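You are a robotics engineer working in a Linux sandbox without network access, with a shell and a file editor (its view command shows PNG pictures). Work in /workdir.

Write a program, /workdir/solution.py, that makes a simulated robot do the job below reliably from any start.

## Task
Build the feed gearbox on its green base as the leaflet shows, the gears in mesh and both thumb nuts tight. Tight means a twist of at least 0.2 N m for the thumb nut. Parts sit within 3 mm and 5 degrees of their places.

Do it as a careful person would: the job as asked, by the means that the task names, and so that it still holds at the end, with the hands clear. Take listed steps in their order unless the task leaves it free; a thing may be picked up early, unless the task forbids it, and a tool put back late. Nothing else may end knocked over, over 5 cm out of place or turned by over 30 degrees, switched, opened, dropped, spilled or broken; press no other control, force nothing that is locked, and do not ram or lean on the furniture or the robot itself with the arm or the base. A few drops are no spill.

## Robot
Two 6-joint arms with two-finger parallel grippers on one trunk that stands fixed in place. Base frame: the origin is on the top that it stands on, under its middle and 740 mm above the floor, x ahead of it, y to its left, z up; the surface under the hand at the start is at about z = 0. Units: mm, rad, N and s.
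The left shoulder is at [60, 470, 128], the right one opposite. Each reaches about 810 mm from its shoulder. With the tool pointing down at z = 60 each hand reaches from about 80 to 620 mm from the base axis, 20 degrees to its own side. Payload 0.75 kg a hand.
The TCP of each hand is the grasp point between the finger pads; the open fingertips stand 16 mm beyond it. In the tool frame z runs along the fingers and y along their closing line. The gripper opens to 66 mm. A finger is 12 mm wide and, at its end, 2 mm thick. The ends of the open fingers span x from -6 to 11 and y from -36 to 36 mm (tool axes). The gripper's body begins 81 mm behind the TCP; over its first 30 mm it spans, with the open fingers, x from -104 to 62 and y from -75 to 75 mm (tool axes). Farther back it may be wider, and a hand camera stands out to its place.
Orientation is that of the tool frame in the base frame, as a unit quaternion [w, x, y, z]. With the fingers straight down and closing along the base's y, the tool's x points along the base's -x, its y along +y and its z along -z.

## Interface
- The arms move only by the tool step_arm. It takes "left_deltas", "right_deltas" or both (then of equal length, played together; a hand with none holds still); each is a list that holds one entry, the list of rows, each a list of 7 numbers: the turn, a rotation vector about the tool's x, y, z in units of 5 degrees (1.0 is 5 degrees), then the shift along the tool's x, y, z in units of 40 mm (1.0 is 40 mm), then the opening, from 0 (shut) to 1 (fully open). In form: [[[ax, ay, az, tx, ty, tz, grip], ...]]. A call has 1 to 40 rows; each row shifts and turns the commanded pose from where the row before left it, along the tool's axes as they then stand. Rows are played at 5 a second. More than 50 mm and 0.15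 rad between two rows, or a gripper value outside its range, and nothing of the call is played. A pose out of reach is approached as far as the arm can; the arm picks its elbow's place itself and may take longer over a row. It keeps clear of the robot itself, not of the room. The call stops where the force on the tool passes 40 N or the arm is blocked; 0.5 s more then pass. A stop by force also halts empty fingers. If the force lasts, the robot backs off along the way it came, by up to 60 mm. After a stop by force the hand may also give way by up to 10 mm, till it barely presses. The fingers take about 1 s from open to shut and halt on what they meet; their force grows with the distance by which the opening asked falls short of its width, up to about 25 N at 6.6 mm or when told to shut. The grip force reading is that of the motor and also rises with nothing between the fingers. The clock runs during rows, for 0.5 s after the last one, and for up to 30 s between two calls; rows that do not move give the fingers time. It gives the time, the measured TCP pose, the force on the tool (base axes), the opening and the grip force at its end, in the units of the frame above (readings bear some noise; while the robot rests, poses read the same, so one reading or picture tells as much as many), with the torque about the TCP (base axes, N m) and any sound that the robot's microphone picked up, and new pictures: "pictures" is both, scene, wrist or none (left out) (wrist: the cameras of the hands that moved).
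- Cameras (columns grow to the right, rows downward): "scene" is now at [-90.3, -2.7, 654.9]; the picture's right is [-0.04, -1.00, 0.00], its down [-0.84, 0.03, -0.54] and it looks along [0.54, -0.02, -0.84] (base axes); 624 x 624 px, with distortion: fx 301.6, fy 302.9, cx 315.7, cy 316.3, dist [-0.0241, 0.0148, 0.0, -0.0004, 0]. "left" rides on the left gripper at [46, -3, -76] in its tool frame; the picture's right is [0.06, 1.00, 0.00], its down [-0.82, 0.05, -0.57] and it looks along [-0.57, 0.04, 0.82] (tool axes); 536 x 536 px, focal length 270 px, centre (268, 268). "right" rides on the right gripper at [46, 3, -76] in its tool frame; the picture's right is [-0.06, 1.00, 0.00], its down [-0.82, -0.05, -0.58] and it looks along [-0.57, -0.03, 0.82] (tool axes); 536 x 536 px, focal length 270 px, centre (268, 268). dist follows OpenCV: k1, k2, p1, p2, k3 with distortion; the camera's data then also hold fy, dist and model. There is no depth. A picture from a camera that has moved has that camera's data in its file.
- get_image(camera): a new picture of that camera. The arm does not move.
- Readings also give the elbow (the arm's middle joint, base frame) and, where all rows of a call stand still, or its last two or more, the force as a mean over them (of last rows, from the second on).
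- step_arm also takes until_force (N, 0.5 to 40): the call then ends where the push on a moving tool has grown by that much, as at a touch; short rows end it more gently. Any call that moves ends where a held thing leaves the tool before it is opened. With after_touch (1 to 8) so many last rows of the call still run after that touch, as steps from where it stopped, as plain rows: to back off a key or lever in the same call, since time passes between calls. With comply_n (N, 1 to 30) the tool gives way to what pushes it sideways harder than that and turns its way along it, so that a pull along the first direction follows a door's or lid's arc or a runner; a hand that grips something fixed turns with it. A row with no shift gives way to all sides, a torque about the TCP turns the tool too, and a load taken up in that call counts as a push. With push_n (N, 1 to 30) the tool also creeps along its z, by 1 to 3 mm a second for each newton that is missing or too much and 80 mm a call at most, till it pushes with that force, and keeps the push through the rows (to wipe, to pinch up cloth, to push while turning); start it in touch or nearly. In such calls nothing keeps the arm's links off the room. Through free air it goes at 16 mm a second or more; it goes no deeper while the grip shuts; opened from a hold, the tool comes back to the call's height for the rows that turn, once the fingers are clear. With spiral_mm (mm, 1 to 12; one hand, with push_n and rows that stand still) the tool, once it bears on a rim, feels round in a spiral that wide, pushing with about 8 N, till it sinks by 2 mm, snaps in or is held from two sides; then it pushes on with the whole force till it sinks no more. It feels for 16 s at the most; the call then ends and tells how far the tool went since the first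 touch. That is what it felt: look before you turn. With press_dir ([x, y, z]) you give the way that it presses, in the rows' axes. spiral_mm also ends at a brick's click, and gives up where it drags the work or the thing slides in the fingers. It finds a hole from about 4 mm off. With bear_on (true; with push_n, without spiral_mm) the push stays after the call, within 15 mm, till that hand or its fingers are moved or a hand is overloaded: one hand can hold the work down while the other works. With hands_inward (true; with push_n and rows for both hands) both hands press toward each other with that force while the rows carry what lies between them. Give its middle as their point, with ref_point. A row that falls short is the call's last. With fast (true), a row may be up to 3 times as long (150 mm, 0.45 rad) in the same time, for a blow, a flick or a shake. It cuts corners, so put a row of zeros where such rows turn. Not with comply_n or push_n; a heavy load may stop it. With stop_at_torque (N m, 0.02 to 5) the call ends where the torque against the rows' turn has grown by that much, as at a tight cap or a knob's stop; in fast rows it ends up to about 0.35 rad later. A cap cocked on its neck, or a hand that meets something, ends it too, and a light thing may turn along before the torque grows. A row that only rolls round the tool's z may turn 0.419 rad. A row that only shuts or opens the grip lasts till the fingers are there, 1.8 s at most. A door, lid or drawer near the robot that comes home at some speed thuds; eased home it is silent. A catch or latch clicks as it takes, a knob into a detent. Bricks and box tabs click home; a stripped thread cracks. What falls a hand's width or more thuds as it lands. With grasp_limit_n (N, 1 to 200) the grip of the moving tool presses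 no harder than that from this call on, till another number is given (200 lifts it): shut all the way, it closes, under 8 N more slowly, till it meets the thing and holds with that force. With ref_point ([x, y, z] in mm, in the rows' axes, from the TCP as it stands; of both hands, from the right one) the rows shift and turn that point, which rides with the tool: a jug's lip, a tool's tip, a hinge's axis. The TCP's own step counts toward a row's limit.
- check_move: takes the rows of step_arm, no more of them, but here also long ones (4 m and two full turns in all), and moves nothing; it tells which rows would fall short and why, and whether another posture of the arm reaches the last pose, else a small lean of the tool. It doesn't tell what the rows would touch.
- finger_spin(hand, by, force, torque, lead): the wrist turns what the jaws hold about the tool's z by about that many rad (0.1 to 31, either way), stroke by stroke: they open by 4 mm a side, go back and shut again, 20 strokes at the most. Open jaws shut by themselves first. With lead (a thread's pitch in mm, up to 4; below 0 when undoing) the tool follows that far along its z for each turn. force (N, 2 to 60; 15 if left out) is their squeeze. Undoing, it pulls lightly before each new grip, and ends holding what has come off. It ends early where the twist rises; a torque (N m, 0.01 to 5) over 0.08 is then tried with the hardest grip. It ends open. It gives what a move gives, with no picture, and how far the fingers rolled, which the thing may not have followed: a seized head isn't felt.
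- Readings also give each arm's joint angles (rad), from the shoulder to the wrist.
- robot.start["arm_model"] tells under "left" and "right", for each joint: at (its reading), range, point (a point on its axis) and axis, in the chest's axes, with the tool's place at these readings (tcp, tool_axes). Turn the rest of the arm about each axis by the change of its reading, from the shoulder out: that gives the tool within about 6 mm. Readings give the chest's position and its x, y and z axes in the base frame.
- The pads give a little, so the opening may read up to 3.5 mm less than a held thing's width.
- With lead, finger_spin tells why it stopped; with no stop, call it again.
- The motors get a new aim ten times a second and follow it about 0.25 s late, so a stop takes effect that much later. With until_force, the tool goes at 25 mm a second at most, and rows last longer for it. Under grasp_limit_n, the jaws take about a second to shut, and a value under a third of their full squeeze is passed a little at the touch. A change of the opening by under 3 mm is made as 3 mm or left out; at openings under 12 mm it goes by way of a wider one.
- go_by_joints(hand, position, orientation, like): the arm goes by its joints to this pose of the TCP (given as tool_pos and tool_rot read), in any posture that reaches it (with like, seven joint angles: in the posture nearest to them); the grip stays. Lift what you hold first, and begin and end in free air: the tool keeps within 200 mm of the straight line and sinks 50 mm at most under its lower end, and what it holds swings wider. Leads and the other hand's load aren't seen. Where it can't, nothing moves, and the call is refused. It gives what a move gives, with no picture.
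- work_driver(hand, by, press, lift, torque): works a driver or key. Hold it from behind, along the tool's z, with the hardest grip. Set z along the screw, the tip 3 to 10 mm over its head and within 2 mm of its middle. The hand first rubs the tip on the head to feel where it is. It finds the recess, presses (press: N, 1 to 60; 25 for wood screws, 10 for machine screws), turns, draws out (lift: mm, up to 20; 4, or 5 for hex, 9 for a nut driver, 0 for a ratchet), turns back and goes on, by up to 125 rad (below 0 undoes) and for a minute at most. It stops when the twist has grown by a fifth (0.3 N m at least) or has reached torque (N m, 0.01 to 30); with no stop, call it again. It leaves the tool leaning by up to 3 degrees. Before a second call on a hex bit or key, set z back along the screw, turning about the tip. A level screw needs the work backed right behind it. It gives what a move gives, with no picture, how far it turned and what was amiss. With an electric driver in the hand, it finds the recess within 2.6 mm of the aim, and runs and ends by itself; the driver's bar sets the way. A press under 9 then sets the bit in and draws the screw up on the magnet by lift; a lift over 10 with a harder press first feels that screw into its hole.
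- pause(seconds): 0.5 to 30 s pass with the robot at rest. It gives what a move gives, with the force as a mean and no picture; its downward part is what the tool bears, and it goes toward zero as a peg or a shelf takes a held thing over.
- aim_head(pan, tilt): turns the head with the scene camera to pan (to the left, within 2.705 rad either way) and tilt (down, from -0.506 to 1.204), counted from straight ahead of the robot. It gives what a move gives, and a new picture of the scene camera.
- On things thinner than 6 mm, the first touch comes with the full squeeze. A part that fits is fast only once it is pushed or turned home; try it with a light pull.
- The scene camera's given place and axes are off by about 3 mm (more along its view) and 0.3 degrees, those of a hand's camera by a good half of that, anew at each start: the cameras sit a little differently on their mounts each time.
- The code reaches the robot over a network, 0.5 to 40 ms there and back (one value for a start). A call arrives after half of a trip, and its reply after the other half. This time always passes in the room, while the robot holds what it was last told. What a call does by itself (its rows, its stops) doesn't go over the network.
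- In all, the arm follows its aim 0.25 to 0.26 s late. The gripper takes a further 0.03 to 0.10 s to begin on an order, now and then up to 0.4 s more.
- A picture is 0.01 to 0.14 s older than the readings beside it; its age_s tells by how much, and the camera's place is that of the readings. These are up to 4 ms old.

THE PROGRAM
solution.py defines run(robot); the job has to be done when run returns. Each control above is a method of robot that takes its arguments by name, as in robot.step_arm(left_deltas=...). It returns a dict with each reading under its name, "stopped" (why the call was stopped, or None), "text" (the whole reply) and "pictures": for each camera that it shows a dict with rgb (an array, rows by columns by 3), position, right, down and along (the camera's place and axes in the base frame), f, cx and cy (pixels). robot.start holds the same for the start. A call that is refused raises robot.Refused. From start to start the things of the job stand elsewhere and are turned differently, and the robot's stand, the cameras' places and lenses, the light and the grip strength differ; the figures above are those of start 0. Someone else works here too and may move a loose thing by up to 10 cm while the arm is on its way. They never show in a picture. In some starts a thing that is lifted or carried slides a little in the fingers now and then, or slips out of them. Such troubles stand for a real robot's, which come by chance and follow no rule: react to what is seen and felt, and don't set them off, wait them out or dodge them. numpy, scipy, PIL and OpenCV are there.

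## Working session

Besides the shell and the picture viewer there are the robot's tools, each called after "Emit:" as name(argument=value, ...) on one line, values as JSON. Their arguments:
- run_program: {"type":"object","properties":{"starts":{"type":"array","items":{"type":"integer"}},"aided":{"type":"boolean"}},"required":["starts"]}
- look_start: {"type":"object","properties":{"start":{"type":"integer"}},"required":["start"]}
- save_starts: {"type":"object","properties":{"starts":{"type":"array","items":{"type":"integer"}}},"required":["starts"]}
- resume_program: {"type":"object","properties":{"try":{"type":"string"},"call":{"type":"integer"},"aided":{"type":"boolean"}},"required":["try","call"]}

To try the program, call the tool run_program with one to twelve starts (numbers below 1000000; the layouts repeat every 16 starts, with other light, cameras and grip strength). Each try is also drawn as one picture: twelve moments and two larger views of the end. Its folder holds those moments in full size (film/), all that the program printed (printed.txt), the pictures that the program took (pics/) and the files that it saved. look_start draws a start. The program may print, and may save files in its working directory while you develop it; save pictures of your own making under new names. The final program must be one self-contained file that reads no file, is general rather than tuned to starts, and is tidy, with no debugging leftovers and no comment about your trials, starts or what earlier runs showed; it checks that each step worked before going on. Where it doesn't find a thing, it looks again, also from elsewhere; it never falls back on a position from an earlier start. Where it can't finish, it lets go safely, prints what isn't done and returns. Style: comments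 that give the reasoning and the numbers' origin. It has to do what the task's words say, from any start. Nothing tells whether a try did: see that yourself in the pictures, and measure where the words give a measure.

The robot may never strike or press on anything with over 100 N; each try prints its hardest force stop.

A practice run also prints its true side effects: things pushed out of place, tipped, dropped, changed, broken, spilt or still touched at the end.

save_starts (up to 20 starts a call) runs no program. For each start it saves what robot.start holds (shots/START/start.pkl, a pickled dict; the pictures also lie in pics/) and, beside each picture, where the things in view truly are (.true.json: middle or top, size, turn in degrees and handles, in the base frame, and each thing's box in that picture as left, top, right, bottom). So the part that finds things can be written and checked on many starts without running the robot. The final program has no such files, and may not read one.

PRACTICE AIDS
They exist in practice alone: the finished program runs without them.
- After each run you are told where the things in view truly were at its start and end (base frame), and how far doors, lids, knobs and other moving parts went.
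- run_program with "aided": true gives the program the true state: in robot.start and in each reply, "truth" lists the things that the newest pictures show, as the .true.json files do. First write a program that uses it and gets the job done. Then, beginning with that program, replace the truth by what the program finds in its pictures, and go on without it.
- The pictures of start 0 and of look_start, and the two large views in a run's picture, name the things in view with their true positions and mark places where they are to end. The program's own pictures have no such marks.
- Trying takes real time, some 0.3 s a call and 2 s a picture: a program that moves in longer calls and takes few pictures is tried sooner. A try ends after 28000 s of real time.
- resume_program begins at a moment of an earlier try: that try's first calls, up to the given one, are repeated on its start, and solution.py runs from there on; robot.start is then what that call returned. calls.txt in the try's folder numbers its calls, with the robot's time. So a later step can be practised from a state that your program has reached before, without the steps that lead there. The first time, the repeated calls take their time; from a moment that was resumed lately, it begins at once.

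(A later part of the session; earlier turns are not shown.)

View /tmp/m.png

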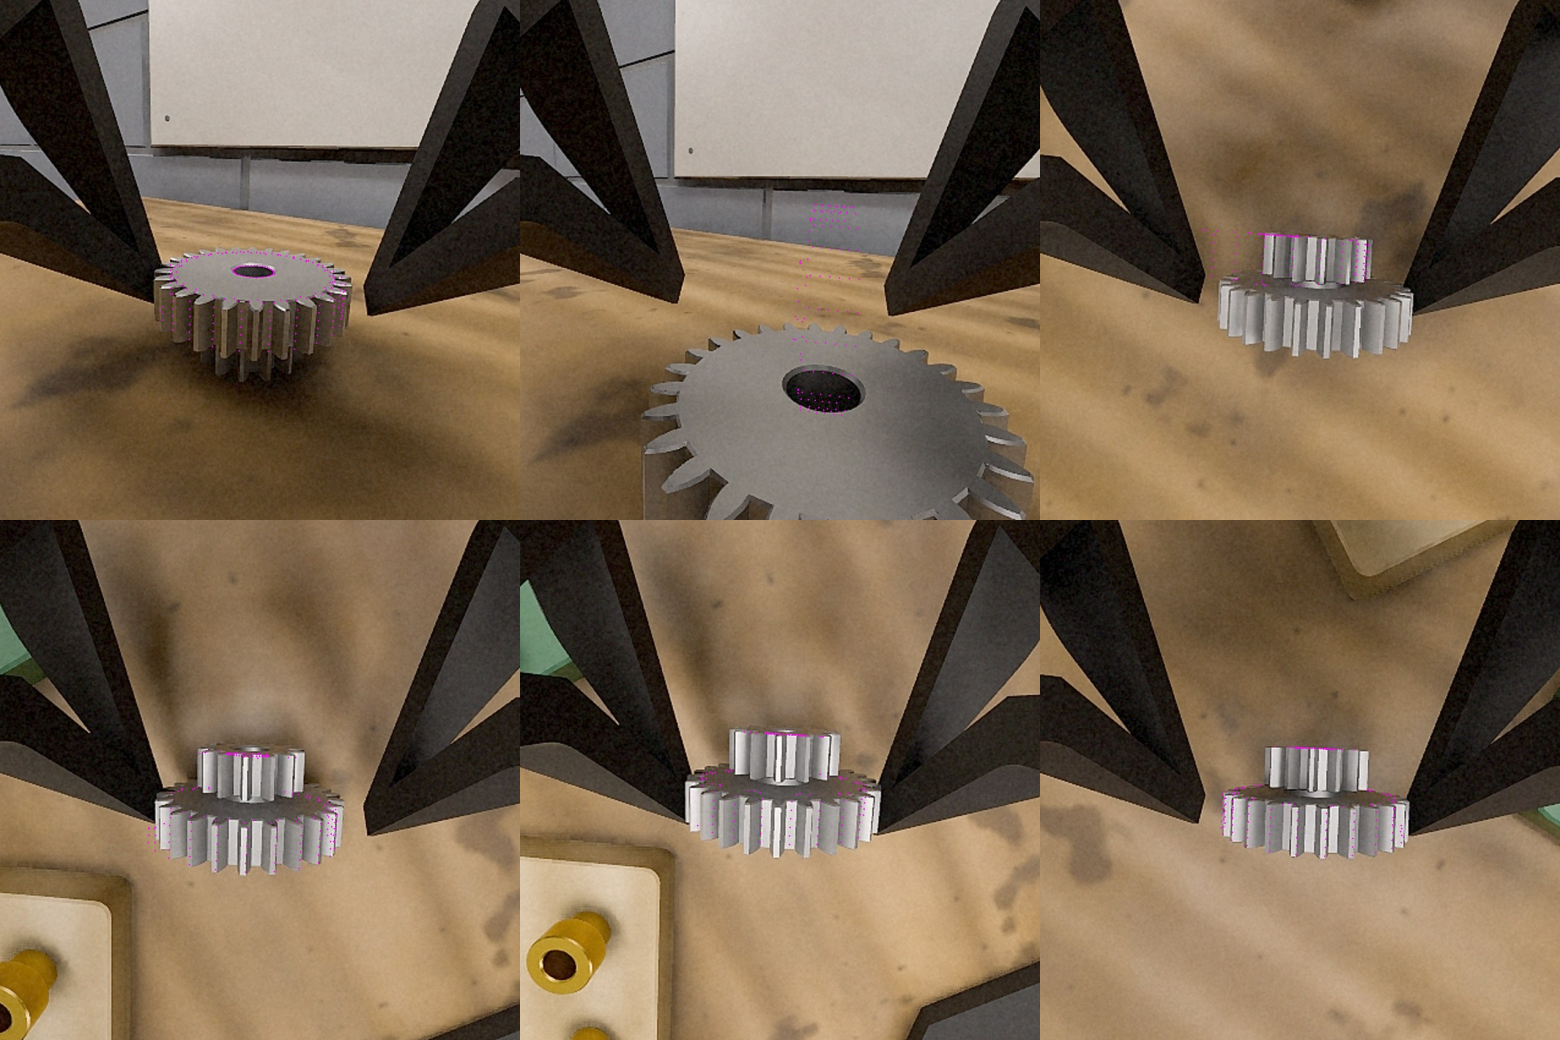

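```bash
cd /workdir; wc -l src/*.py; cat src/p9_handling.py
```

```text
   265 src/p1_geometry.py
   203 src/p2_vision.py
   107 src/p3_parts.py
   351 src/p4_arm.py
   102 src/p5_room.py
   129 src/p6_survey.py
   214 src/p7_bench.py
   131 src/p8_grips.py
   447 src/p9_handling.py
   463 src/pa_build.py
  2412 total


# ======================================================================================
# Handling: finding a part, picking it up and setting it down.
# ======================================================================================

def in_clear_view(view, point):
    """Whether a hand camera shows all that lies within 30 mm of a point, from no more than 280 mm."""
    around = point + 30 * np.array([heading(angle) for angle in np.arange(8) * np.pi / 4] + [UP])
    return view.shows(view.project(around)).all() and np.linalg.norm(point - view.camera[:3, 3]) < 280


class Handler(Bench):
    def merit(self, arm, things, tools, gap, rise, least=0.0):
        """The ease of these tool poses. Those within about 40 mm and 40 degrees of one that has failed come last."""
        return ease(arm, things, tools, gap, rise, least) - sum(
            15 * np.exp(-(((tools - failed) / [1, 1, 1, 40]) ** 2).sum((1, 2))) for failed in self.failed_grips)

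    @contextlib.contextmanager
    def trying(self, tool):
        """Notes a tool pose as failed, unless what is tried with it runs through."""
        self.failed_grips.append(tool)
        yield
        self.failed_grips.pop()

    def plan(self, part, place, arms=None):
        """The best grip that takes the part to the place, as (merit, arm, tool pose at the part), or
        None. A part that has tumbled goes nowhere before it is stood up, so any level grip will do."""
        if part.tumbled:
            top = part.pose[:3, 2]
            yaws = np.arctan2(top[1], top[0]) + np.arange(24)[::1 if top[2] < -0.995 else 12] * np.pi / 12
            ends = [part.pose] + [part.pose @ END_FOR_END] * (part.kind == "shaft")
            tools = np.vstack([level_grips(part.kind, frame, yaws, TILTS) for frame in ends])
        else:
            grips = np.array([grip_pose(part.kind, yaw, tilt) for tilt in place.tilts for yaw in yaws_for(part.kind)])
            tools = part.pose @ grips
        best = None
        for arm in arms or self.arms:
            merit = self.merit(arm, self.things(), tools, taking_gap(part), LOOK_HEIGHT)
            if np.isfinite(merit.max()) and not part.tumbled:
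                # At the place the part may be turned any way, so only the tilt has to be the same.
                give = self.merit(arm, self.things(part), place.pose @ grips, open_gap(part.kind, 4), place.rise, -1)
                merit += give.reshape(len(place.tilts), -1).max(1).repeat(len(yaws_for(part.kind)))
            # A hand that is already over the part should not turn far from where it has measured.
            if arms:
                merit -= 3 * np.linalg.norm(turn_vector(tools[:, :3, :3] @ arm.tool[:3, :3].T), axis=1)
            while np.isfinite(merit.max()) and not arm.may_descend(tools[merit.argmax()], LOOK_HEIGHT, taking_gap(part)):
                merit[merit.argmax()] = -np.inf
            if np.isfinite(merit.max()) and (best is None or merit.max() > best[0]):
                best = merit.max(), arm, tools[merit.argmax()]
        return best

    def table_spots(self, part):
        """A grid of points on the table, and the room that the part would have round it at each."""
        spots = np.array([[x, y, 0.0] for x in range(100, 501, 25) for y in range(-350, 351, 25)])
        room = np.min([thing.shape.distance(carry(inverse(thing.pose), spots + 5 * UP)) for thing in self.things(part)], 0)
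        return spots, room - SHAPES[part.kind].corners()[:, 0].max()

    def free_spots(self, part, place):
        """Free places on the table from which a hand can take the part to the place, best first."""
        spots, room = self.table_spots(part)
        first, second = self.nearest_arm(part.middle), self.nearest_arm(place.pose[:3, 3])
        stretch = sum(np.maximum(np.linalg.norm(spots - arm.shoulder * [1, 1, 0], axis=1) - 520, 0) for arm in (first, second))
        detour = np.linalg.norm(spots - place.pose[:3, 3], axis=1)
        for k in np.argsort(0.3 * stretch + 0.03 * detour - np.minimum(room, 45))[:40]:
            spot = Place(part.kind, upright(spots[k], yaw_of(self.base.pose)))
            if room[k] > 18 and self.plan(Thing(part.kind, spot.pose), place):
                yield spot

    # ---------------------------------------------------------------- picking up

    def examine(self, view, part, reach):
        """Measures a loose part in a hand camera's picture and settles what it is and how it lies."""
        others = self.near(part.middle, part)
        found = {kind: self.find_resting(view, part, kind, reach, others) for kind in part.kinds}
        # From below, the double gear looks just like the output gear, so a part that has fallen is favoured.
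        kind = max(found, key=lambda name: evidence(found[name], found.values())
                   * (1.5 if name == part.kind and name in self.fallen else 1))
        trace(f"examine {kind}", view, [(SHAPES[kind], found[kind].pose, others)], *[x for k, s in found.items() for x in (k, s.score, s.count)], found[kind].pose[:3, 3], lean_of(found[kind].pose) / DEG, truly(kind, found[kind].pose))
        if not convincing(kind, found[kind]) or found[kind].count < 25:
            return self.dismiss(part)
        self.forget(part)
        part.become(kind, found[kind].pose)
        self.note_loose(part)
        return True

    def find_resting(self, view, part, kind, reach, others):
        """A part of this kind about where the given one is thought to be, however it rests."""
        ways = [self.find_standing(view, part, kind, reach, others)]
        # A small part may have been knocked over unnoticed; a gear only turns over in a fall.
        if kind in TUMBLES and (kind in self.fallen or part.tumbled or (ways[0].score < 0.6 and "gear" not in kind)):
            ways += self.find_tumbled(view, part, kind, reach, others)
            trace("ways", None, (), [(round(lean_of(w.pose) / DEG), round(w.score, 2), w.count) for w in ways])
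        return likeliest(ways)

    def levels_round(self, point, kind):
        """The heights of what lies under the rim of a part at this point, every 30 degrees."""
        radius = SHAPES[kind].corners()[:, 0].max()
        return [self.support(point + (radius + 6) * heading(angle)) for angle in np.arange(12) * np.pi / 6]

    def find_standing(self, view, part, kind, reach, others):
        """The part standing level or leaning on an edge. Each reading has to beat the plainest one
        by a margin, as more freedom always fits a little better."""
        shape, middle = SHAPES[kind], part.middle
        around = self.levels_round(middle, kind)
        level = part.pose[2, 3] if kind in ("shaft", "plate") and not part.tumbled else self.support(middle)
        heights = {level, *around} | ({SLOT_FLOOR} if kind == "shaft" and RACK_TOP in around else set())
        frames = {height: upright([*middle[:2], height], yaw_of(part.pose)) for height in heights}
        tries = [(0.05 * (height != level), sight(view, kind, frame, spread([10, 10, 0.8], [1, 1, 10]), reach, others))
                 for height, frame in frames.items()]
        # Another level than the expected one has to lie under the part; the survey may be 10 mm off about its edge.
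        tries = [(margin, found) for margin, found in tries
                 if not margin or self.support(found.pose[:3, 3], 10) > found.pose[2, 3] - 5]
        if kind == "plate":
            tries.append((0.1, view.locate(shape, [upright([*middle[:2], REST_TOP / 2], yaw_of(part.pose))],
                                           spread([10, 10, 6], 5), reach, others, (12, 9, 6, 4, 3, 2, 1.5, 1.5))))
        elif np.ptp(around) and kind != "shaft":
            # The rim rests on the lower level and the underside on the edge of the higher one.
            # The few edges of a small round part tell its lean much less surely than teeth do.
            downhill = sum((max(around) - height) * heading(k * np.pi / 6) for k, height in enumerate(around))
            for lean in np.array([12, 20, 30]) * DEG:
                frame = resting(kind, [*middle[:2], min(around)], lean, np.arctan2(downhill[1], downhill[0]))
                tries.append((0.06 if shape.teeth else 0.18,
                              sight(view, kind, frame, spread([10, 10, 2], [4, 4, 10]), reach, others)))
        return best_after_margins(tries)

    def find_tumbled(self, view, part, kind, reach, others):
        """The best sighting for each way in which the part can lie, on each level that is near."""
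        middle, ways = part.middle, []
        # Where both ends are alike, half a turn of bearings is enough.
        step = (5 if len(TUMBLES[kind]) == 1 else 10) * DEG
        bearings = np.arctan2(part.pose[1, 2], part.pose[0, 2]) + np.arange(-18, 18) * step
        sideways = view.hues if kind == "shaft" else view.tinted(COLOURS[kind]) if kind in COLOURS else view
        for lean, height in itertools.product(TUMBLES[kind], {self.support(middle), *self.levels_round(middle, kind)}):
            source, shape, turns = (sideways, OUTLINES[kind], bearings) if lean < 180 else (view, SHAPES[kind], SHAPES[kind].phases())
            # A face full of teeth tells its own height and lean, as when its rim has caught on an edge.
            doubt = spread([10, 10, 2], [4, 4, 10]) if shape.teeth else spread([10, 10, 0.5], [0.7, 0.7, 10])
            found = source.locate(shape, [resting(kind, [*middle[:2], height], lean * DEG, b) for b in turns],
                                  doubt, reach, others, (5, 4, 3, 2, 1.5, 1.5))
            if shape.teeth:
                found = sight(view, kind, found.pose, doubt, 2, others)
            # A part can't rest on a level that is not under it, nor reach into the one that is.
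            centre, lowest = Thing(kind, found.pose).middle, carry(found.pose, shape.corners())[:, 2].min()
            found.score *= self.support(centre, 5) >= height and lowest > self.support(centre, -3) - 4
            ways.append(found)
        return ways

    def view_of(self, point):
        """A hand camera's picture of a point, from high enough to pass over any part, or None."""
        options = []
        for arm in self.arms:
            tools = np.array([aimed(arm, point, yaw * DEG, tilt * DEG, distance)
                              for yaw in range(0, 360, 30) for tilt in (0, 20) for distance in (205, 245)])
            merit = self.merit(arm, self.things(), tools, FULL_GAP, 0, 10) - 0.02 * tools[:, 2, 3]
            options.append((merit.max(), arm, tools[merit.argmax()]))
        merit, arm, tool = max(options, key=lambda option: option[0])
        if np.isinf(merit):
            return None
        arm.opening = FULL_GAP
        self.failed_grips.append(tool)      # if another look is needed, it is to be from elsewhere
        self.travel(arm, tool, pictures="wrist")
        return arm.look()

    def hunt(self, kind, guesses, enough=np.inf):
        """Looks for a part where these guesses put it, until one agrees well enough, and notes the
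        likeliest find."""
        finds = []
        while guesses and all(find.score < enough for find in finds):
            view, first = self.view_of(guesses[0].middle), guesses[0]
            shown = [guess for guess in guesses if view and (guess is first or in_clear_view(view, guess.middle))]
            guesses = [guess for guess in guesses[1:] if guess not in shown]
            for guess in shown:
                known = [thing for thing in self.things() if kind not in thing.kinds or len(thing.kinds) == 1]
                others = self.near(guess.middle, *set(self.things()) - set(known))
                found = self.find_resting(view, guess, kind, 32, others)
                middle = Thing(kind, found.pose).middle
                trace(f"hunt {kind}", view, [(SHAPES[kind], found.pose, others)], guess.middle, found.score, found.count, middle, lean_of(found.pose) / DEG, truly(kind, found.pose))
                # Only the rack holds a part inside itself.
                apart = clearance([thing for thing in known if thing.kind != "rack"], middle) > 3
                if convincing(kind, found) and found.count > 45 and apart and not self.was_dismissed(middle):
                    finds.append(found)
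        if finds:
            self.note_loose(Thing(kind, likeliest(finds).pose))
        return bool(finds)

    def search(self, kind):
        """Goes over the whole table with the hand cameras, which see what is hidden from the head."""
        if kind == "plate":     # it is too long to be hidden
            return False
        points = [np.array([x, y, 0.0]) for x in range(30, 531, 50) for y in range(-450, 451, 50)]
        points.sort(key=lambda point: np.linalg.norm(point - self.fallen.get(kind, self.base.pose[:3, 3])))
        self.fallen.setdefault(kind, points[0])
        return self.hunt(kind, [Thing(kind, pose(point + self.support(point) * UP)) for point in points], 0.62)

    def pick_up(self, part, place):
        """Takes the part in a grip that suits the place. Returns the arm, or None if the hand
        camera shows that the survey was wrong about the part."""
        _, arm, tool = self.plan(part, place)
        arm.opening = open_gap(part.kind, 7)
        with self.trying(tool):
            self.travel(arm, shifted(tool, LOOK_HEIGHT * UP), pictures="wrist")
        found = self.examine(arm.look(), part, 16)
        if not found:
            self.failed_grips.append(tool)      # glare may be to blame, so a later look is from elsewhere
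        # A second look, from just over the part, has to bear out the one that the hand was aimed by.
        for _ in range(3):
            plan = found and part.kind == place.kind and self.plan(part, place, [arm])
            if not plan:
                break
            planned, tool, arm.opening = part.pose, plan[2], taking_gap(part)
            change = change_between(arm.tool, tool)
            with self.trying(tool):
                if np.linalg.norm(change[3:]) > 20 * DEG or np.hypot(*change[:2]) > 25:
                    self.travel(arm, shifted(tool, LOOK_HEIGHT * UP))
                arm.follow(arm.line(shifted(tool, 24 * UP), 10), pictures="wrist")
            found = self.examine(arm.look(), part, 5)
            if found and np.linalg.norm((part.pose - planned)[:3, 3]) < 6 and part.pose[:3, 2] @ planned[:3, 2] > 0.96:
                seen = part.pose if part.kind == "plate" else turned_like(part.pose, planned)
                with self.trying(tool):
                    self.close_on(arm, part, seen @ inverse(planned) @ tool)
                self.forget(part)
                arm.lift(LOOK_HEIGHT, pictures="wrist")
                self.check_hold(arm, arm.look())
                return arm
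            arm.lift(LOOK_HEIGHT - 24)
        return None

    def close_on(self, arm, part, tool):
        """Lowers the open fingers round the part, to this tool pose, and closes them."""
        arm.come_down(tool, (8, 0), within=1.1)
        if np.linalg.norm(arm.miss(tool)[:3]) > 4:
            raise Trouble(f"the {arm.side} hand did not get down to the {part.kind}")
        arm.grip(0)
        trace("closed", None, (), arm.gap, arm.miss(tool)[:3])
        width, height = (TURNING_GRIPS if part.tumbled else GRIPS)[part.kind]
        # The pads give a little, so the opening reads up to 3.5 mm less than the width.
        if not -4 < arm.gap - width < 2:
            raise Trouble(f"the fingers closed to {arm.gap} mm, which is not the {part.kind}'s width")
        arm.part, arm.hold = part, inverse(arm.tool) @ part.pose
        arm.hold[1, 3] -= carry(arm.hold, height * UP)[1]    # closing has centred it
        arm.first_hold = arm.hold

    def pushes(self, part, length):
        """The ways to shift a part so far over the table that it can then be gripped, as (merit, arm,
        tool pose, opening, shift). The shut fingertips push it from behind. Beside a board, they may
        instead pinch the edge that stands above the board, which is too little to lift it by."""
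        start, others = part.pose, self.things(part)
        corners = carry(start, part.shape.corners())
        axes = np.array([hand_axes(yaw, tilt) for yaw in np.arange(12) * np.pi / 6 for tilt in TILTS[:7]])
        grips = [(np.array([pose([*part.middle[:2], BOARD_TOP + 2 + 5 * abs(a[2, 0])] - a @ TIP, a) for a in axes]), taking_gap(part))]
        if part.tumbled or corners[:, 2].max() < BOARD_TOP + 4:
            grips = []
        for way in map(heading, np.arange(24) * np.pi / 12):
            rubs = clearance(others, corners + 5 * UP + np.linspace(0, length, 8)[:, None, None] * way).min(1)
            part.pose = shifted(start, length * way)
            then = rubs.min() > min(rubs[0], 0) - 2 and self.plan(part, Place(part.kind, part.pose))
            part.pose = start
            if not then:
                continue
            behind = corners.mean(0) + (((corners - corners.mean(0)) @ way).min() - 12) * way
            pushing = np.array([pose([*behind[:2], corners[:, 2].min() + 4] - a @ TIP, a) for a in axes])
            for (tools, gap), arm in itertools.product([(pushing, 0)] + grips, self.arms):
                shift = (length + 8 * (gap == 0)) * way
                merit = (self.merit(arm, self.things(), tools, gap, LOOK_HEIGHT, -2 * (gap == 0))
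                         + self.merit(arm, others, np.array([shifted(tool, shift) for tool in tools]), gap, LOOK_HEIGHT, -2))
                if np.isfinite(merit.max()):
                    # Along its axis a lying part slides, across it it would roll away.
                    worth = merit.max() + 0.5 * then[0] + 3 * rubs.min() + 10 * abs(way @ start[:3, 2])
                    yield worth, arm, tools[merit.argmax()], gap, shift

    def nudge(self, part):
        """Shifts a part that no grip can lift out onto the open table."""
        options = (option for length in (35, 65, 100) for option in sorted(self.pushes(part, length), key=lambda o: -o[0]))
        _, arm, tool, gap, shift = first_of((o for o in options if o[1].may_descend(o[2], LOOK_HEIGHT, o[3])), "no hand can get at it")
        trace("nudge", None, (), arm.side, tool[:3, 3], gap, shift)
        arm.opening = gap
        with self.trying(tool):
            self.travel(arm, shifted(tool, LOOK_HEIGHT * UP))
            arm.come_down(tool, (24, 8, 0), within=1.5)
            arm.grip(0)
            self.forget(part)
            part.pose = shifted(part.pose, shift)
            arm.lost = part, part.middle
            arm.follow(arm.line(shifted(tool, shift), 4))
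        arm.grip(gap)
        arm.lift(LOOK_HEIGHT)
        arm.opening = FULL_GAP

    def forget(self, part):
        """Takes a part off all the lists of what lies about."""
        rack = self.large.get("rack")
        self.slots = [(kind, place) for kind, place in self.slots
                      if not rack or kind != part.kind or np.linalg.norm(carry(rack.pose, place) - part.pose[:3, 3]) > 10]
        self.large = {kind: thing for kind, thing in self.large.items() if thing is not part}
        self.loose, self.identified = ([thing for thing in things if thing is not part]
                                       for things in (self.loose, self.identified))

    def dismiss(self, part):
        """Notes that there is no part where one was thought to be."""
        self.forget(part)
        self.dismissed.append(part.middle)
        return False

    def note_loose(self, part):
        """Notes a part that has been seen from close by, in place of whatever was guessed to be there."""
        for thing in list(self.loose):
            if part.shape.distance(carry(inverse(part.pose), [thing.middle]))[0] < 6:
                self.forget(thing)
        if part.kind == "plate":
            self.large["plate"] = part
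        else:
            self.loose.append(part)
            self.identified.append(part)

    def check_hold(self, arm, view):
        """Measures where the part sits in the fingers. As a rule it is where it was taken. It can
        also sink between the pads or swivel, but such a reading has to fit clearly better."""
        shape = looks_of(arm.part.kind, arm.part.pose)
        axes, taken = arm.tool[:3, :3], arm.tool @ arm.first_hold
        pinch = carry(arm.tool, pinch_point(arm.part.kind))
        others, reaches = self.near(pinch), (5, 3, 2, 1.5, 1.5)
        found = steady = view.fit(shape, arm.tool @ arm.hold, spread([1, 0.4, 0.8], [0.6, 0.8, 2], axes),
                                  others, taken, pinch, reaches)
        sunk = clearest(view.fit(shape, shifted(taken, -drop * UP), spread([0.6, 0.6, 5], [0.8, 0.8, 2]),
                                 others, None, pinch, reaches) for drop in (2, 5, 8, 12, 16))
        if sunk.score > steady.score + 0.025 and (taken - sunk.pose)[2, 3] > 2.3:
            found = sunk
        if found.score < 0.6:
            starts = [changed(taken, np.r_[axes @ [x, 0, z], axes[:, 1] * swivel * DEG], pinch)
                      for x, z, swivel in itertools.product((-4, 0, 4), (0, 5), (-14, 0, 14))]
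            swivelled = clearest(view.fit(shape, start, spread([3, 0.4, 3], [1.5, 8, 4], axes),
                                          others, None, pinch, (8, *reaches)) for start in starts)
            if swivelled.score > found.score + 0.15:
                found = swivelled
        trace(f"hold {arm.part.kind}", view, [(shape, found.pose, others)], steady.score, found.score, "SLID" * (found is not steady), change_between(arm.first_hold, inverse(arm.tool) @ found.pose, pinch_point(arm.part.kind)) * [1, 1, 1, 57, 57, 57], arm.gap, truly(arm.part.kind, found.pose))
        if found.score > 0.3:
            arm.hold = inverse(arm.tool) @ found.pose
            arm.first_hold = arm.first_hold if found is steady else arm.hold
        elif not arm.part.tumbled:      # to be stood up, a part need not be measured finely
            raise Trouble(f"the {arm.part.kind} can't be made out in the fingers")

    # ---------------------------------------------------------------- setting down

    def best_yaw(self, arm, place, yaws):
        """The most convenient of these yaws for the held part at the place, or None if none will do."""
        tools = spun(place.pose, yaws) @ inverse(arm.hold)
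        merit = self.merit(arm, self.things(), tools, open_gap(place.kind, 4), place.rise, -2.5)
        return yaws[merit.argmax()] if np.isfinite(merit.max()) else None

    def bring(self, arm, place, yaws):
        """Carries the part over its place, turned by one of these yaws, which it returns."""
        yaw = self.best_yaw(arm, place, yaws)
        if yaw is None:
            raise Trouble("the hand can't set it down in this grip")
        tool = place.pose @ upright([0, 0, 0], yaw) @ inverse(arm.hold)
        self.travel(arm, shifted(tool, place.rise * UP), pictures="wrist")
        return yaw

    def set_aside(self, arm, place):
        """Puts the part on the table. The soft arm presses with about 2 N for the last 5 mm."""
        goal = place.pose @ upright([0, 0, 0], self.bring(arm, place, yaws_for(place.kind)))
        with contextlib.suppress(Trouble):      # it has to be put down however it is held
            self.check_hold(arm, arm.look())
        arm.follow(arm.line(shifted(goal, 6 * UP) @ inverse(arm.hold), 8))
        arm.follow(arm.line(shifted(goal, -5 * UP) @ inverse(arm.hold), 2), rest=2)
        part, arm.part = arm.part, None
        part.pose = shifted(goal, ((arm.tool @ arm.hold) - goal)[:3, 3] * [1, 1, 0])
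        trace("set aside", None, (), (arm.tool @ arm.hold)[:3, 3], goal[:3, 3], lean_of(goal) / DEG, np.arccos(-arm.tool[2, 2]) / DEG)
        self.note_loose(part)
        arm.grip(open_gap(part.kind, 4))
        arm.lift(LOOK_HEIGHT)

    def turning_place(self, arm):
        """The free spot and the yaw at which the hand can best swing its part upright: (spot, yaw,
        the tilts that it can have there with the part lying, and with the part standing)."""
        kind, forward = arm.part.kind, arm.hold[0, 2] < 0
        spots, room = self.table_spots(arm.part)
        # The wrist has most play at a middle reach.
        promise = np.minimum(room, 70) - 0.2 * np.abs(np.linalg.norm(spots - arm.shoulder, axis=1) - 430)
        options = []
        for _ in range(8):
            spot = spots[promise.argmax()]
            promise[np.linalg.norm(spots - spot, axis=1) < 55] = -np.inf
            for yaw in np.arange(12) * np.pi / 6:
                merits = [self.merit(arm, self.things(), level_grips(kind, resting(kind, spot, lean, yaw), [yaw], SWINGS),
                                     turning_gap(kind), 30) for lean in (np.pi / 2, 0)]
                # The hand comes upright, and can't swing through a posture that it can't have.
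                stretches = [ndimage.label(np.isfinite(merit))[0] for merit in merits]
                lying, standing = (SWINGS[(stretch > 0) & (stretch == stretch[SWINGS == 0])] for stretch in stretches)
                if len(lying) and len(standing):
                    sweep = standing[-1] - lying[0] if forward else lying[-1] - standing[0]
                    worth = min(sweep / DEG, 90) + np.mean(merits, where=np.isfinite(merits))
                    options.append((worth, spot, yaw, lying, standing))
            if options and max(option[0] for option in options) > 95:
                break
        if not options:
            raise Trouble("there is no room to stand it up")
        return max(options, key=lambda option: option[0])[1:]

    def stand_up(self, arm):
        """Stands the tumbled part that the hand holds on the table. The hand swings through 80
        degrees or so before its body meets the table, so it lays the part down, swings back and
        takes it again. The fingers stay round it meanwhile, as it would roll away."""
        part, kind = arm.part, arm.part.kind
        if kind == "shaft" and carry(inverse(arm.hold), pinch_point(kind))[2] < 34:
            arm.hold = arm.first_hold = arm.hold @ END_FOR_END      # the end that is held becomes its top
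        spot, yaw, lying, standing = self.turning_place(arm)
        # Let go so far from a position of rest, a part falls into it.
        slack = (4 if kind in ("shaft", "double gear") else 20) * DEG
        # With the TCP at this height, the part swings 15 mm clear of the table.
        clear = (np.linalg.norm(part.shape.corners() - TURNING_GRIPS[kind][1] * UP, axis=1).max() + 25) * UP
        self.travel(arm, pose(spot + clear + 30 * UP, hand_axes(yaw)), pictures="wrist")
        for _ in range(4):
            self.check_hold(arm, arm.look())
            # In a given grip, the part's lean and the hand's tilt add up to this angle.
            total = np.arctan2(-arm.hold[0, 2], -arm.hold[2, 2])
            for lean in np.array([0, *sorted(TUMBLES[kind], key=lambda angle: angle != 90)]) * DEG * np.sign(total):
                tilt = np.clip(total - lean, *(lying if lean else standing)[[0, -1]])
                if abs(total - lean - tilt) < slack:
                    break
            over = pose(spot + clear, hand_axes(yaw, tilt))
            corners = carry(over @ arm.hold, part.shape.corners())
            down = shifted(over, spot - [*corners.mean(0)[:2], corners[:, 2].min()])
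            arm.follow(arm.line(over, 14))
            arm.come_down(shifted(down, 5 * UP), (0,), within=2)
            arm.follow(arm.line(shifted(down, -2 * UP), 2), rest=2)
            arm.part, part.pose = None, resting(kind, [*Thing(kind, arm.tool @ arm.hold).middle[:2], 0], lean, yaw)
            trace("laid", None, (), total / DEG, lean / DEG, tilt / DEG, lying[[0, -1]] / DEG, standing[[0, -1]] / DEG, spot, yaw, arm.miss(down)[:3], truly(kind, part.pose))
            self.note_loose(part)
            arm.grip(turning_gap(kind))
            if not lean:
                break
            # It swings back no farther than the next stroke needs: tilted pads grip with a corner only.
            side, (rest, tilts) = np.sign(lean), (np.pi / 2, lying) if abs(lean) > 2 else (0, standing)
            back = [side * np.clip((side * tilts).max() + slack / 2 + rest - abs(lean), (side * lying).min(), 0)]
            arm.follow(arm.line(shifted(level_grips(kind, part.pose, [yaw], back)[0], 3 * UP), 14), pictures="wrist")
            seen = likeliest(self.find_tumbled(arm.look(), part, kind, 6, self.near(part.middle, part)))
            trace("caged", arm.look(), [(OUTLINES[kind], seen.pose)], seen.score, lean_of(seen.pose) / DEG, truly(kind, seen.pose))
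            if seen.score < 0.4 or abs(seen.pose[:3, 2] @ arm.tool[:3, 1]) > 0.3:
                break
            part.pose = seen.pose
            self.close_on(arm, part, level_grips(kind, part.pose, [yaw], back)[0])
            self.forget(part)
            arm.lift(clear[2] - arm.tool[2, 3], pictures="wrist")
        if not arm.part:
            arm.follow(arm.line(arm.tool @ pose([0, 0, -25]), 8))
            arm.lift(LOOK_HEIGHT)
```

```bash
cd /workdir; cat src/p8_grips.py; cat src/p3_parts.py
```

```text
# ======================================================================================
# Grips: how the fingers stand to a part, chosen to suit both where it lies and where it goes.
# ======================================================================================

# Width between the pads, and the height on the part's axis of the pinch, which lies 6 mm
# above the fingertips. Each height keeps the tips about 3 mm over what lies below them.
GRIPS = {"shaft": (12, 50), "double gear": (31.5, 21.5), "pinion": (20, 22), "collar": (19, 9.5),
         "output gear": (55.5, 9), "plate": (36, 8.5), "bush": (23, 17.5), "nut": (27, 12.5)}
# A part that has tumbled is taken where it is widest, so that the fingers can swing round it.
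TURNING_GRIPS = {kind: (width, height - 2) for kind, (width, height) in GRIPS.items()} | {
    "pinion": (31.5, 8), "double gear": (55.5, 8)}
TILTS = np.array([0, 10, -10, 20, -20, 30, -30, 40, -40]) * DEG
SWINGS = np.arange(-60, 66, 5) * DEG    # the tilts at which a hand may turn a fallen part over
LOOK_HEIGHT = 50.0      # from so far above its grip the hand camera sees a part clear of the fingers


def pinch_point(kind):
    """The pads' middle lies 1.5 mm or more off the tool's axis, but a nut has to turn about that axis."""
    return np.array([0.5 if kind == "nut" else 1.5, 0.0, 10.0])


def grip_pose(kind, yaw, tilt):
    """The tool's pose in the part's frame."""
    axes = hand_axes(yaw, tilt)
    lowest_corner = 6 * np.cos(tilt) + 5 * abs(np.sin(tilt))
    return pose((GRIPS[kind][1] + max(lowest_corner - 6, 0)) * UP - axes @ pinch_point(kind), axes)


def yaws_for(kind):
    """The hand's yaws in the part's frame. On teeth, each pad bridges a gap and rests on two."""
    count, first = {"plate": (2, 0), "double gear": (14, 0), "output gear": (26, 0.5)}.get(kind, (24, 0))
    return (np.arange(count) + first) * 2 * np.pi / count


def level_grips(kind, frame, yaws, tilts):
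    """Tool poses whose closing line is level, however the part lies, with the fingertips 2 mm or
    more over what it rests on."""
    axes = np.array([hand_axes(yaw, tilt) for tilt in tilts for yaw in yaws])
    tools = np.array([pose(carry(frame, TURNING_GRIPS[kind][1] * UP) - a @ pinch_point(kind), a) for a in axes])
    tips = (tools[:, 2] @ [[-2, 7], [0, 0], [16, 16], [1, 1]]).min(1)
    tools[:, 2, 3] += np.maximum(carry(frame, SHAPES[kind].corners())[:, 2].min() + 2 - tips, 0)
    return tools


def open_gap(kind, side_room):
    return min(GRIPS[kind][0] + 2 * side_room, FULL_GAP)


def turning_gap(kind):
    """A part that has fallen often lies close to something else, so the fingers open less."""
    return TURNING_GRIPS[kind][0] + 8


def taking_gap(part):
    return turning_gap(part.kind) if part.tumbled else open_gap(part.kind, 7)


def ease(arm, things, tools, gap, rise, least=0.0):
    """How well the arm can work at each tool pose and up to `rise` mm above it: the room to spare
    up to 8 mm, less a charge for a leaning hand and awkward joints; minus infinity where it can't."""
    column = np.repeat(tools[:, None], 4, 1)
    column[..., 2, 3] += np.linspace(0, rise, 4)
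    value = np.full(len(tools), -np.inf)
    tilt, slant = np.arccos(np.clip(-tools[:, 2, 2], -1, 1)), np.abs(tools[:, 2, 1])
    good = (tilt < 75 * DEG) & (slant < 0.4)
    if good.any():
        angles, reached = within_reach(arm, column[good][:, [0, -1]])
        angles = angles[reached.all(1)]
        good[good] = reached.all(1)
    if good.any():
        room = room_for_hand(things, column[good], gap)
        awkward = (0.4 * np.abs(angles[..., 5]) + 4 * np.maximum(np.abs(angles[..., 5]) - 2.3, 0)
                   + np.abs(angles[..., 3]) + 8 * np.maximum(np.abs(angles[..., 2] - 1.55) - 0.75, 0)
                   + 0.2 * np.maximum(20 - arm.off_foot(angles), 0)).max(1)
        # The room under the fingertips is small by design, so it only has to be there.
        merit = 4 * np.minimum(room[:, 0], 1.5) + np.minimum(room[:, 1:].min(1), 8)
        value[good] = np.where(room.min(1) > least, merit - awkward - 3 * tilt[good] - 30 * slant[good], -np.inf)
    return value


class Place:
    """Where a part is to be set down, on the table or in the frame of the base, and how far
    above that it first meets the rim or the tip that guides it."""

    def __init__(self, kind, frame, base=None, depth=0.0):
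        self.kind, self.frame, self.base, self.depth = kind, frame, base, depth
        self.rise = depth + 24      # the height from which the hand looks before it comes down
        self.tilts = TILTS[:1] if kind == "nut" and base else TILTS     # a nut is turned by rolling the wrist

    @property
    def pose(self):
        return self.base.pose @ self.frame if self.base else self.frame


def turned_like(frame, other):
    """The frame, turned about its own axis to the other's yaw."""
    return pose(frame[:3, 3], swing(other[:3, 2], frame[:3, 2]) @ other[:3, :3])


def is_hole(view, point):
    """Seen from above, a hole has the edges of a shaft's top. But it is darker than what lies
    round it and no bluer, whereas steel reads at least a quarter bluer than the rack or the table."""
    middle, around = (np.median(view.sample(view.rgb, view.project([point + radius * heading(k) for k in range(12)])), 0)
                      for radius in (2, 12))
    red, _, blue = np.log((middle + 6) / (around + 6))
    return blue < -0.4 and blue - red < 0.1


def convincing(kind, sighting):
    """Clutter agrees by up to 0.3 with a level ring of teeth or an outline of the right colour, by
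    0.45 with plain circles, and by more once these may lean."""
    lean = lean_of(sighting.pose) / DEG
    if lean < 10:
        return sighting.score > (0.36 if SHAPES[kind].teeth else 0.47)
    return sighting.score > (0.42 if kind in COLOURS and 38 < lean < 150 else 0.55)


def sight(view, kind, expected, doubt, reach, others):
    """Finds a part within `reach` mm of its expected pose, whichever way its teeth stand."""
    shape = looks_of(kind, expected)
    found = view.locate(shape, spun(expected, shape.phases()), doubt, reach, others)
    if kind == "shaft" and is_hole(view, carry(found.pose, 68 * UP)):
        found.score = 0.0
    if kind == "double gear":
        # The large wheel fits after every tooth, but the small one only after half a turn.
        turned = spun(found.pose, np.arange(13) * np.pi / 13)
        best = max(turned, key=lambda frame: view.agreement(frame, *view.visible_edges(shape, frame, others)))
        found = view.fit(shape, best, doubt, others, turned_like(expected, best), best[:3, 3], (2, 1.5, 1.5))
    return found

# The holes for the shafts lie one centre distance apart, which is the sum of the pitch radii
# (26 + 14 mm) and 0.3 mm of backlash; the posts stand farther out on the same line.
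HOLE_PITCH, POST_PITCH = 40.3, 92.0
BASE_TOP, POST_TOP, STUD_TOP = 22.0, 49.4, 69.0
BORE = 6.3
REST_TOP, RACK_TOP, BOARD_TOP = 20.0, 20.0, 10.0
# The rack holds the shafts in one row, 16 mm deep, and the bushes stand in another.
SLOT_FLOOR = RACK_TOP - 16
SLOTS = [(kind, (x, y, z)) for kind, y, z in [("shaft", 32, SLOT_FLOOR), ("bush", -32, RACK_TOP)]
         for x in (-56, 0, 56)]
LABEL = np.array([[x, -39.0, BASE_TOP] for x in (-20, 0, 20)])


def base_shape():
    shape = Shape().outline(109.7, 44.75, 10.3, BASE_TOP).box(110, 45, 0, BASE_TOP)
    for x in (-HOLE_PITCH, 0, HOLE_PITCH):
        shape.ring(BORE, BASE_TOP, x, step=1.2)
    for x in (-POST_PITCH, POST_PITCH):
        shape.cylinder(8.9, BASE_TOP, POST_TOP, x).barrel(3.8, POST_TOP, STUD_TOP - 1, x).ring(2.8, STUD_TOP, x)
    for y in (-43.2, -35.1):
        shape.line([-34.3, y, BASE_TOP], [34.3, y, BASE_TOP])
    return shape


def plate_shape():
    shape = Shape().outline(107, 17.7, 6.6, 10).box(107, 18, 0, 10)
    for x, radius in [(-POST_PITCH, 4.3), (-HOLE_PITCH, 9), (0, 9), (HOLE_PITCH, 9), (POST_PITCH, 4.3)]:
        shape.ring(radius, 10, x, step=1.2)
    return shape


def pinion_from_the_side():
    """Its teeth show as stripes along the axis, however they stand."""
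    shape = Shape().barrel(15, 0, 12).ring(14.5, 0, step=4).barrel(10, 12, 26).ring(10, 26)
    for angle in np.arange(14) * np.pi / 7:
        shape.line(15.5 * heading(angle), 15.5 * heading(angle) + 12 * UP, 3)
    return shape


def nut_from_the_side():
    """So do its knurls."""
    shape = Shape().cylinder(13.55, 5.5, 17).barrel(8, 0, 5.5).ring(8, 0).bore(4.25, 17)
    for angle in np.arange(16) * np.pi / 8:
        shape.line(13.55 * heading(angle) + 6 * UP, 13.55 * heading(angle) + 16.5 * UP, 2)
    return shape


def gear_from_the_side(gear):
    shape = copy.deepcopy(gear)
    for angle in (np.arange(26) + 0.5) * np.pi / 13:
        shape.line(27.9 * heading(angle), 27.9 * heading(angle) + 12 * UP, 2)
    return shape


def leaflet_shape():
    """A card 420 mm wide and 265 mm high that leans back from its front edge on the x axis."""
    shape = Shape().line([-210, 0, 1], [210, 0, 1], 8)
    for x in (-210, 210):
        shape.line([x, 0, 1], [x, 100, 197], 8)
    for bottom in range(0, 265, 25):
        front = 0.51 * (bottom + 25)
        shape.box(210, (195 - front) / 2, bottom, min(bottom + 25, 270), y=(195 + front) / 2)
    return shape


SHAPES = {
    "base": base_shape(),
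    "plate": plate_shape(),
    "shaft": Shape().barrel(6, 0, 66.8).ring(4.8, 68, step=0.8).ring(6, 66.8, step=1.0).ring(6, 1.8, step=1.0),
    "double gear": Shape(26).wheel(26, 0, 12, np.pi / 26).wheel(14, 14, 26).bore(BORE, 26),
    "pinion": Shape(14).wheel(14, 0, 12).barrel(10, 12, 26).ring(10, 26).bore(BORE, 26),
    "output gear": Shape(26).wheel(26, 0, 12, np.pi / 26).bore(BORE, 12),
    "collar": Shape().cylinder(9.6, 0, 14).bore(BORE, 14),
    "bush": Shape().cylinder(11.55, 10, 20).cylinder(8.5, 0, 10).bore(BORE, 20),
    "nut": Shape().cylinder(13.55, 5.5, 17).cylinder(8, 0, 5.5).bore(4.25, 17),
    "rack": Shape().outline(85, 60, 4, 20).box(85, 60, 0, 20),
    "board": Shape().outline(105, 75, 4, 10).box(105, 75, 0, 10),
    "rest": Shape().box(80, 28, 0, 20),
    "leaflet": leaflet_shape(),
    "pole": Shape().barrel(58, 0, 45).barrel(45, 45, 130, -5).barrel(40, 130, 260, -35).barrel(40, 260, 400, -65),
    "foot": Shape().barrel(108, 0, 20).barrel(70, 20, 170).box(90, 70, 0, 70, x=-110),
}

# The angles from upright at which a part that has fallen can come to rest, by its outline and
# its centre of mass. Shaft, collar and output gear are the same either way up; the plate stays flat.
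TUMBLES = {"shaft": [90], "collar": [90], "output gear": [90], "bush": [73, 90, 180], "nut": [46, 90, 180],
           "pinion": [90, 113, 180], "double gear": [90, 180, 131]}
# From the side a part shows little but its outline, which any straight edge can mimic; its colour tells them apart.
OUTLINES = SHAPES | {"shaft": Shape().barrel(6, 0, 68).ring(5.4, 68).ring(5.4, 0),
                     "pinion": pinion_from_the_side(), "nut": nut_from_the_side(),
                     **{kind: gear_from_the_side(SHAPES[kind]) for kind in ("double gear", "output gear")}}
COLOURS = {"pinion": (-0.5, 1.5, -1), "bush": (-0.5, 1.5, -1), "collar": (1, -1, 0), "nut": (-1, 0, 0.4)}
END_FOR_END = pose(68 * UP, turn([0, np.pi, 0]))


def looks_of(kind, frame):
    """The shape whose edges a part in this pose shows to a camera above it."""
    return (OUTLINES if 38 < lean_of(frame) / DEG < 150 else SHAPES)[kind]


def resting(kind, place, lean=0.0, bearing=0.0):
    """The pose of a part that rests with its middle over a place, its top leaning toward the bearing."""
    axes = turn(bearing * UP) @ turn([0, lean, 0])
    corners = SHAPES[kind].corners()
    middle = axes @ (corners[:, 2].max() / 2 * UP)
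    return pose(np.subtract(place, [middle[0], middle[1], (corners @ axes[2]).min()]), axes)
```

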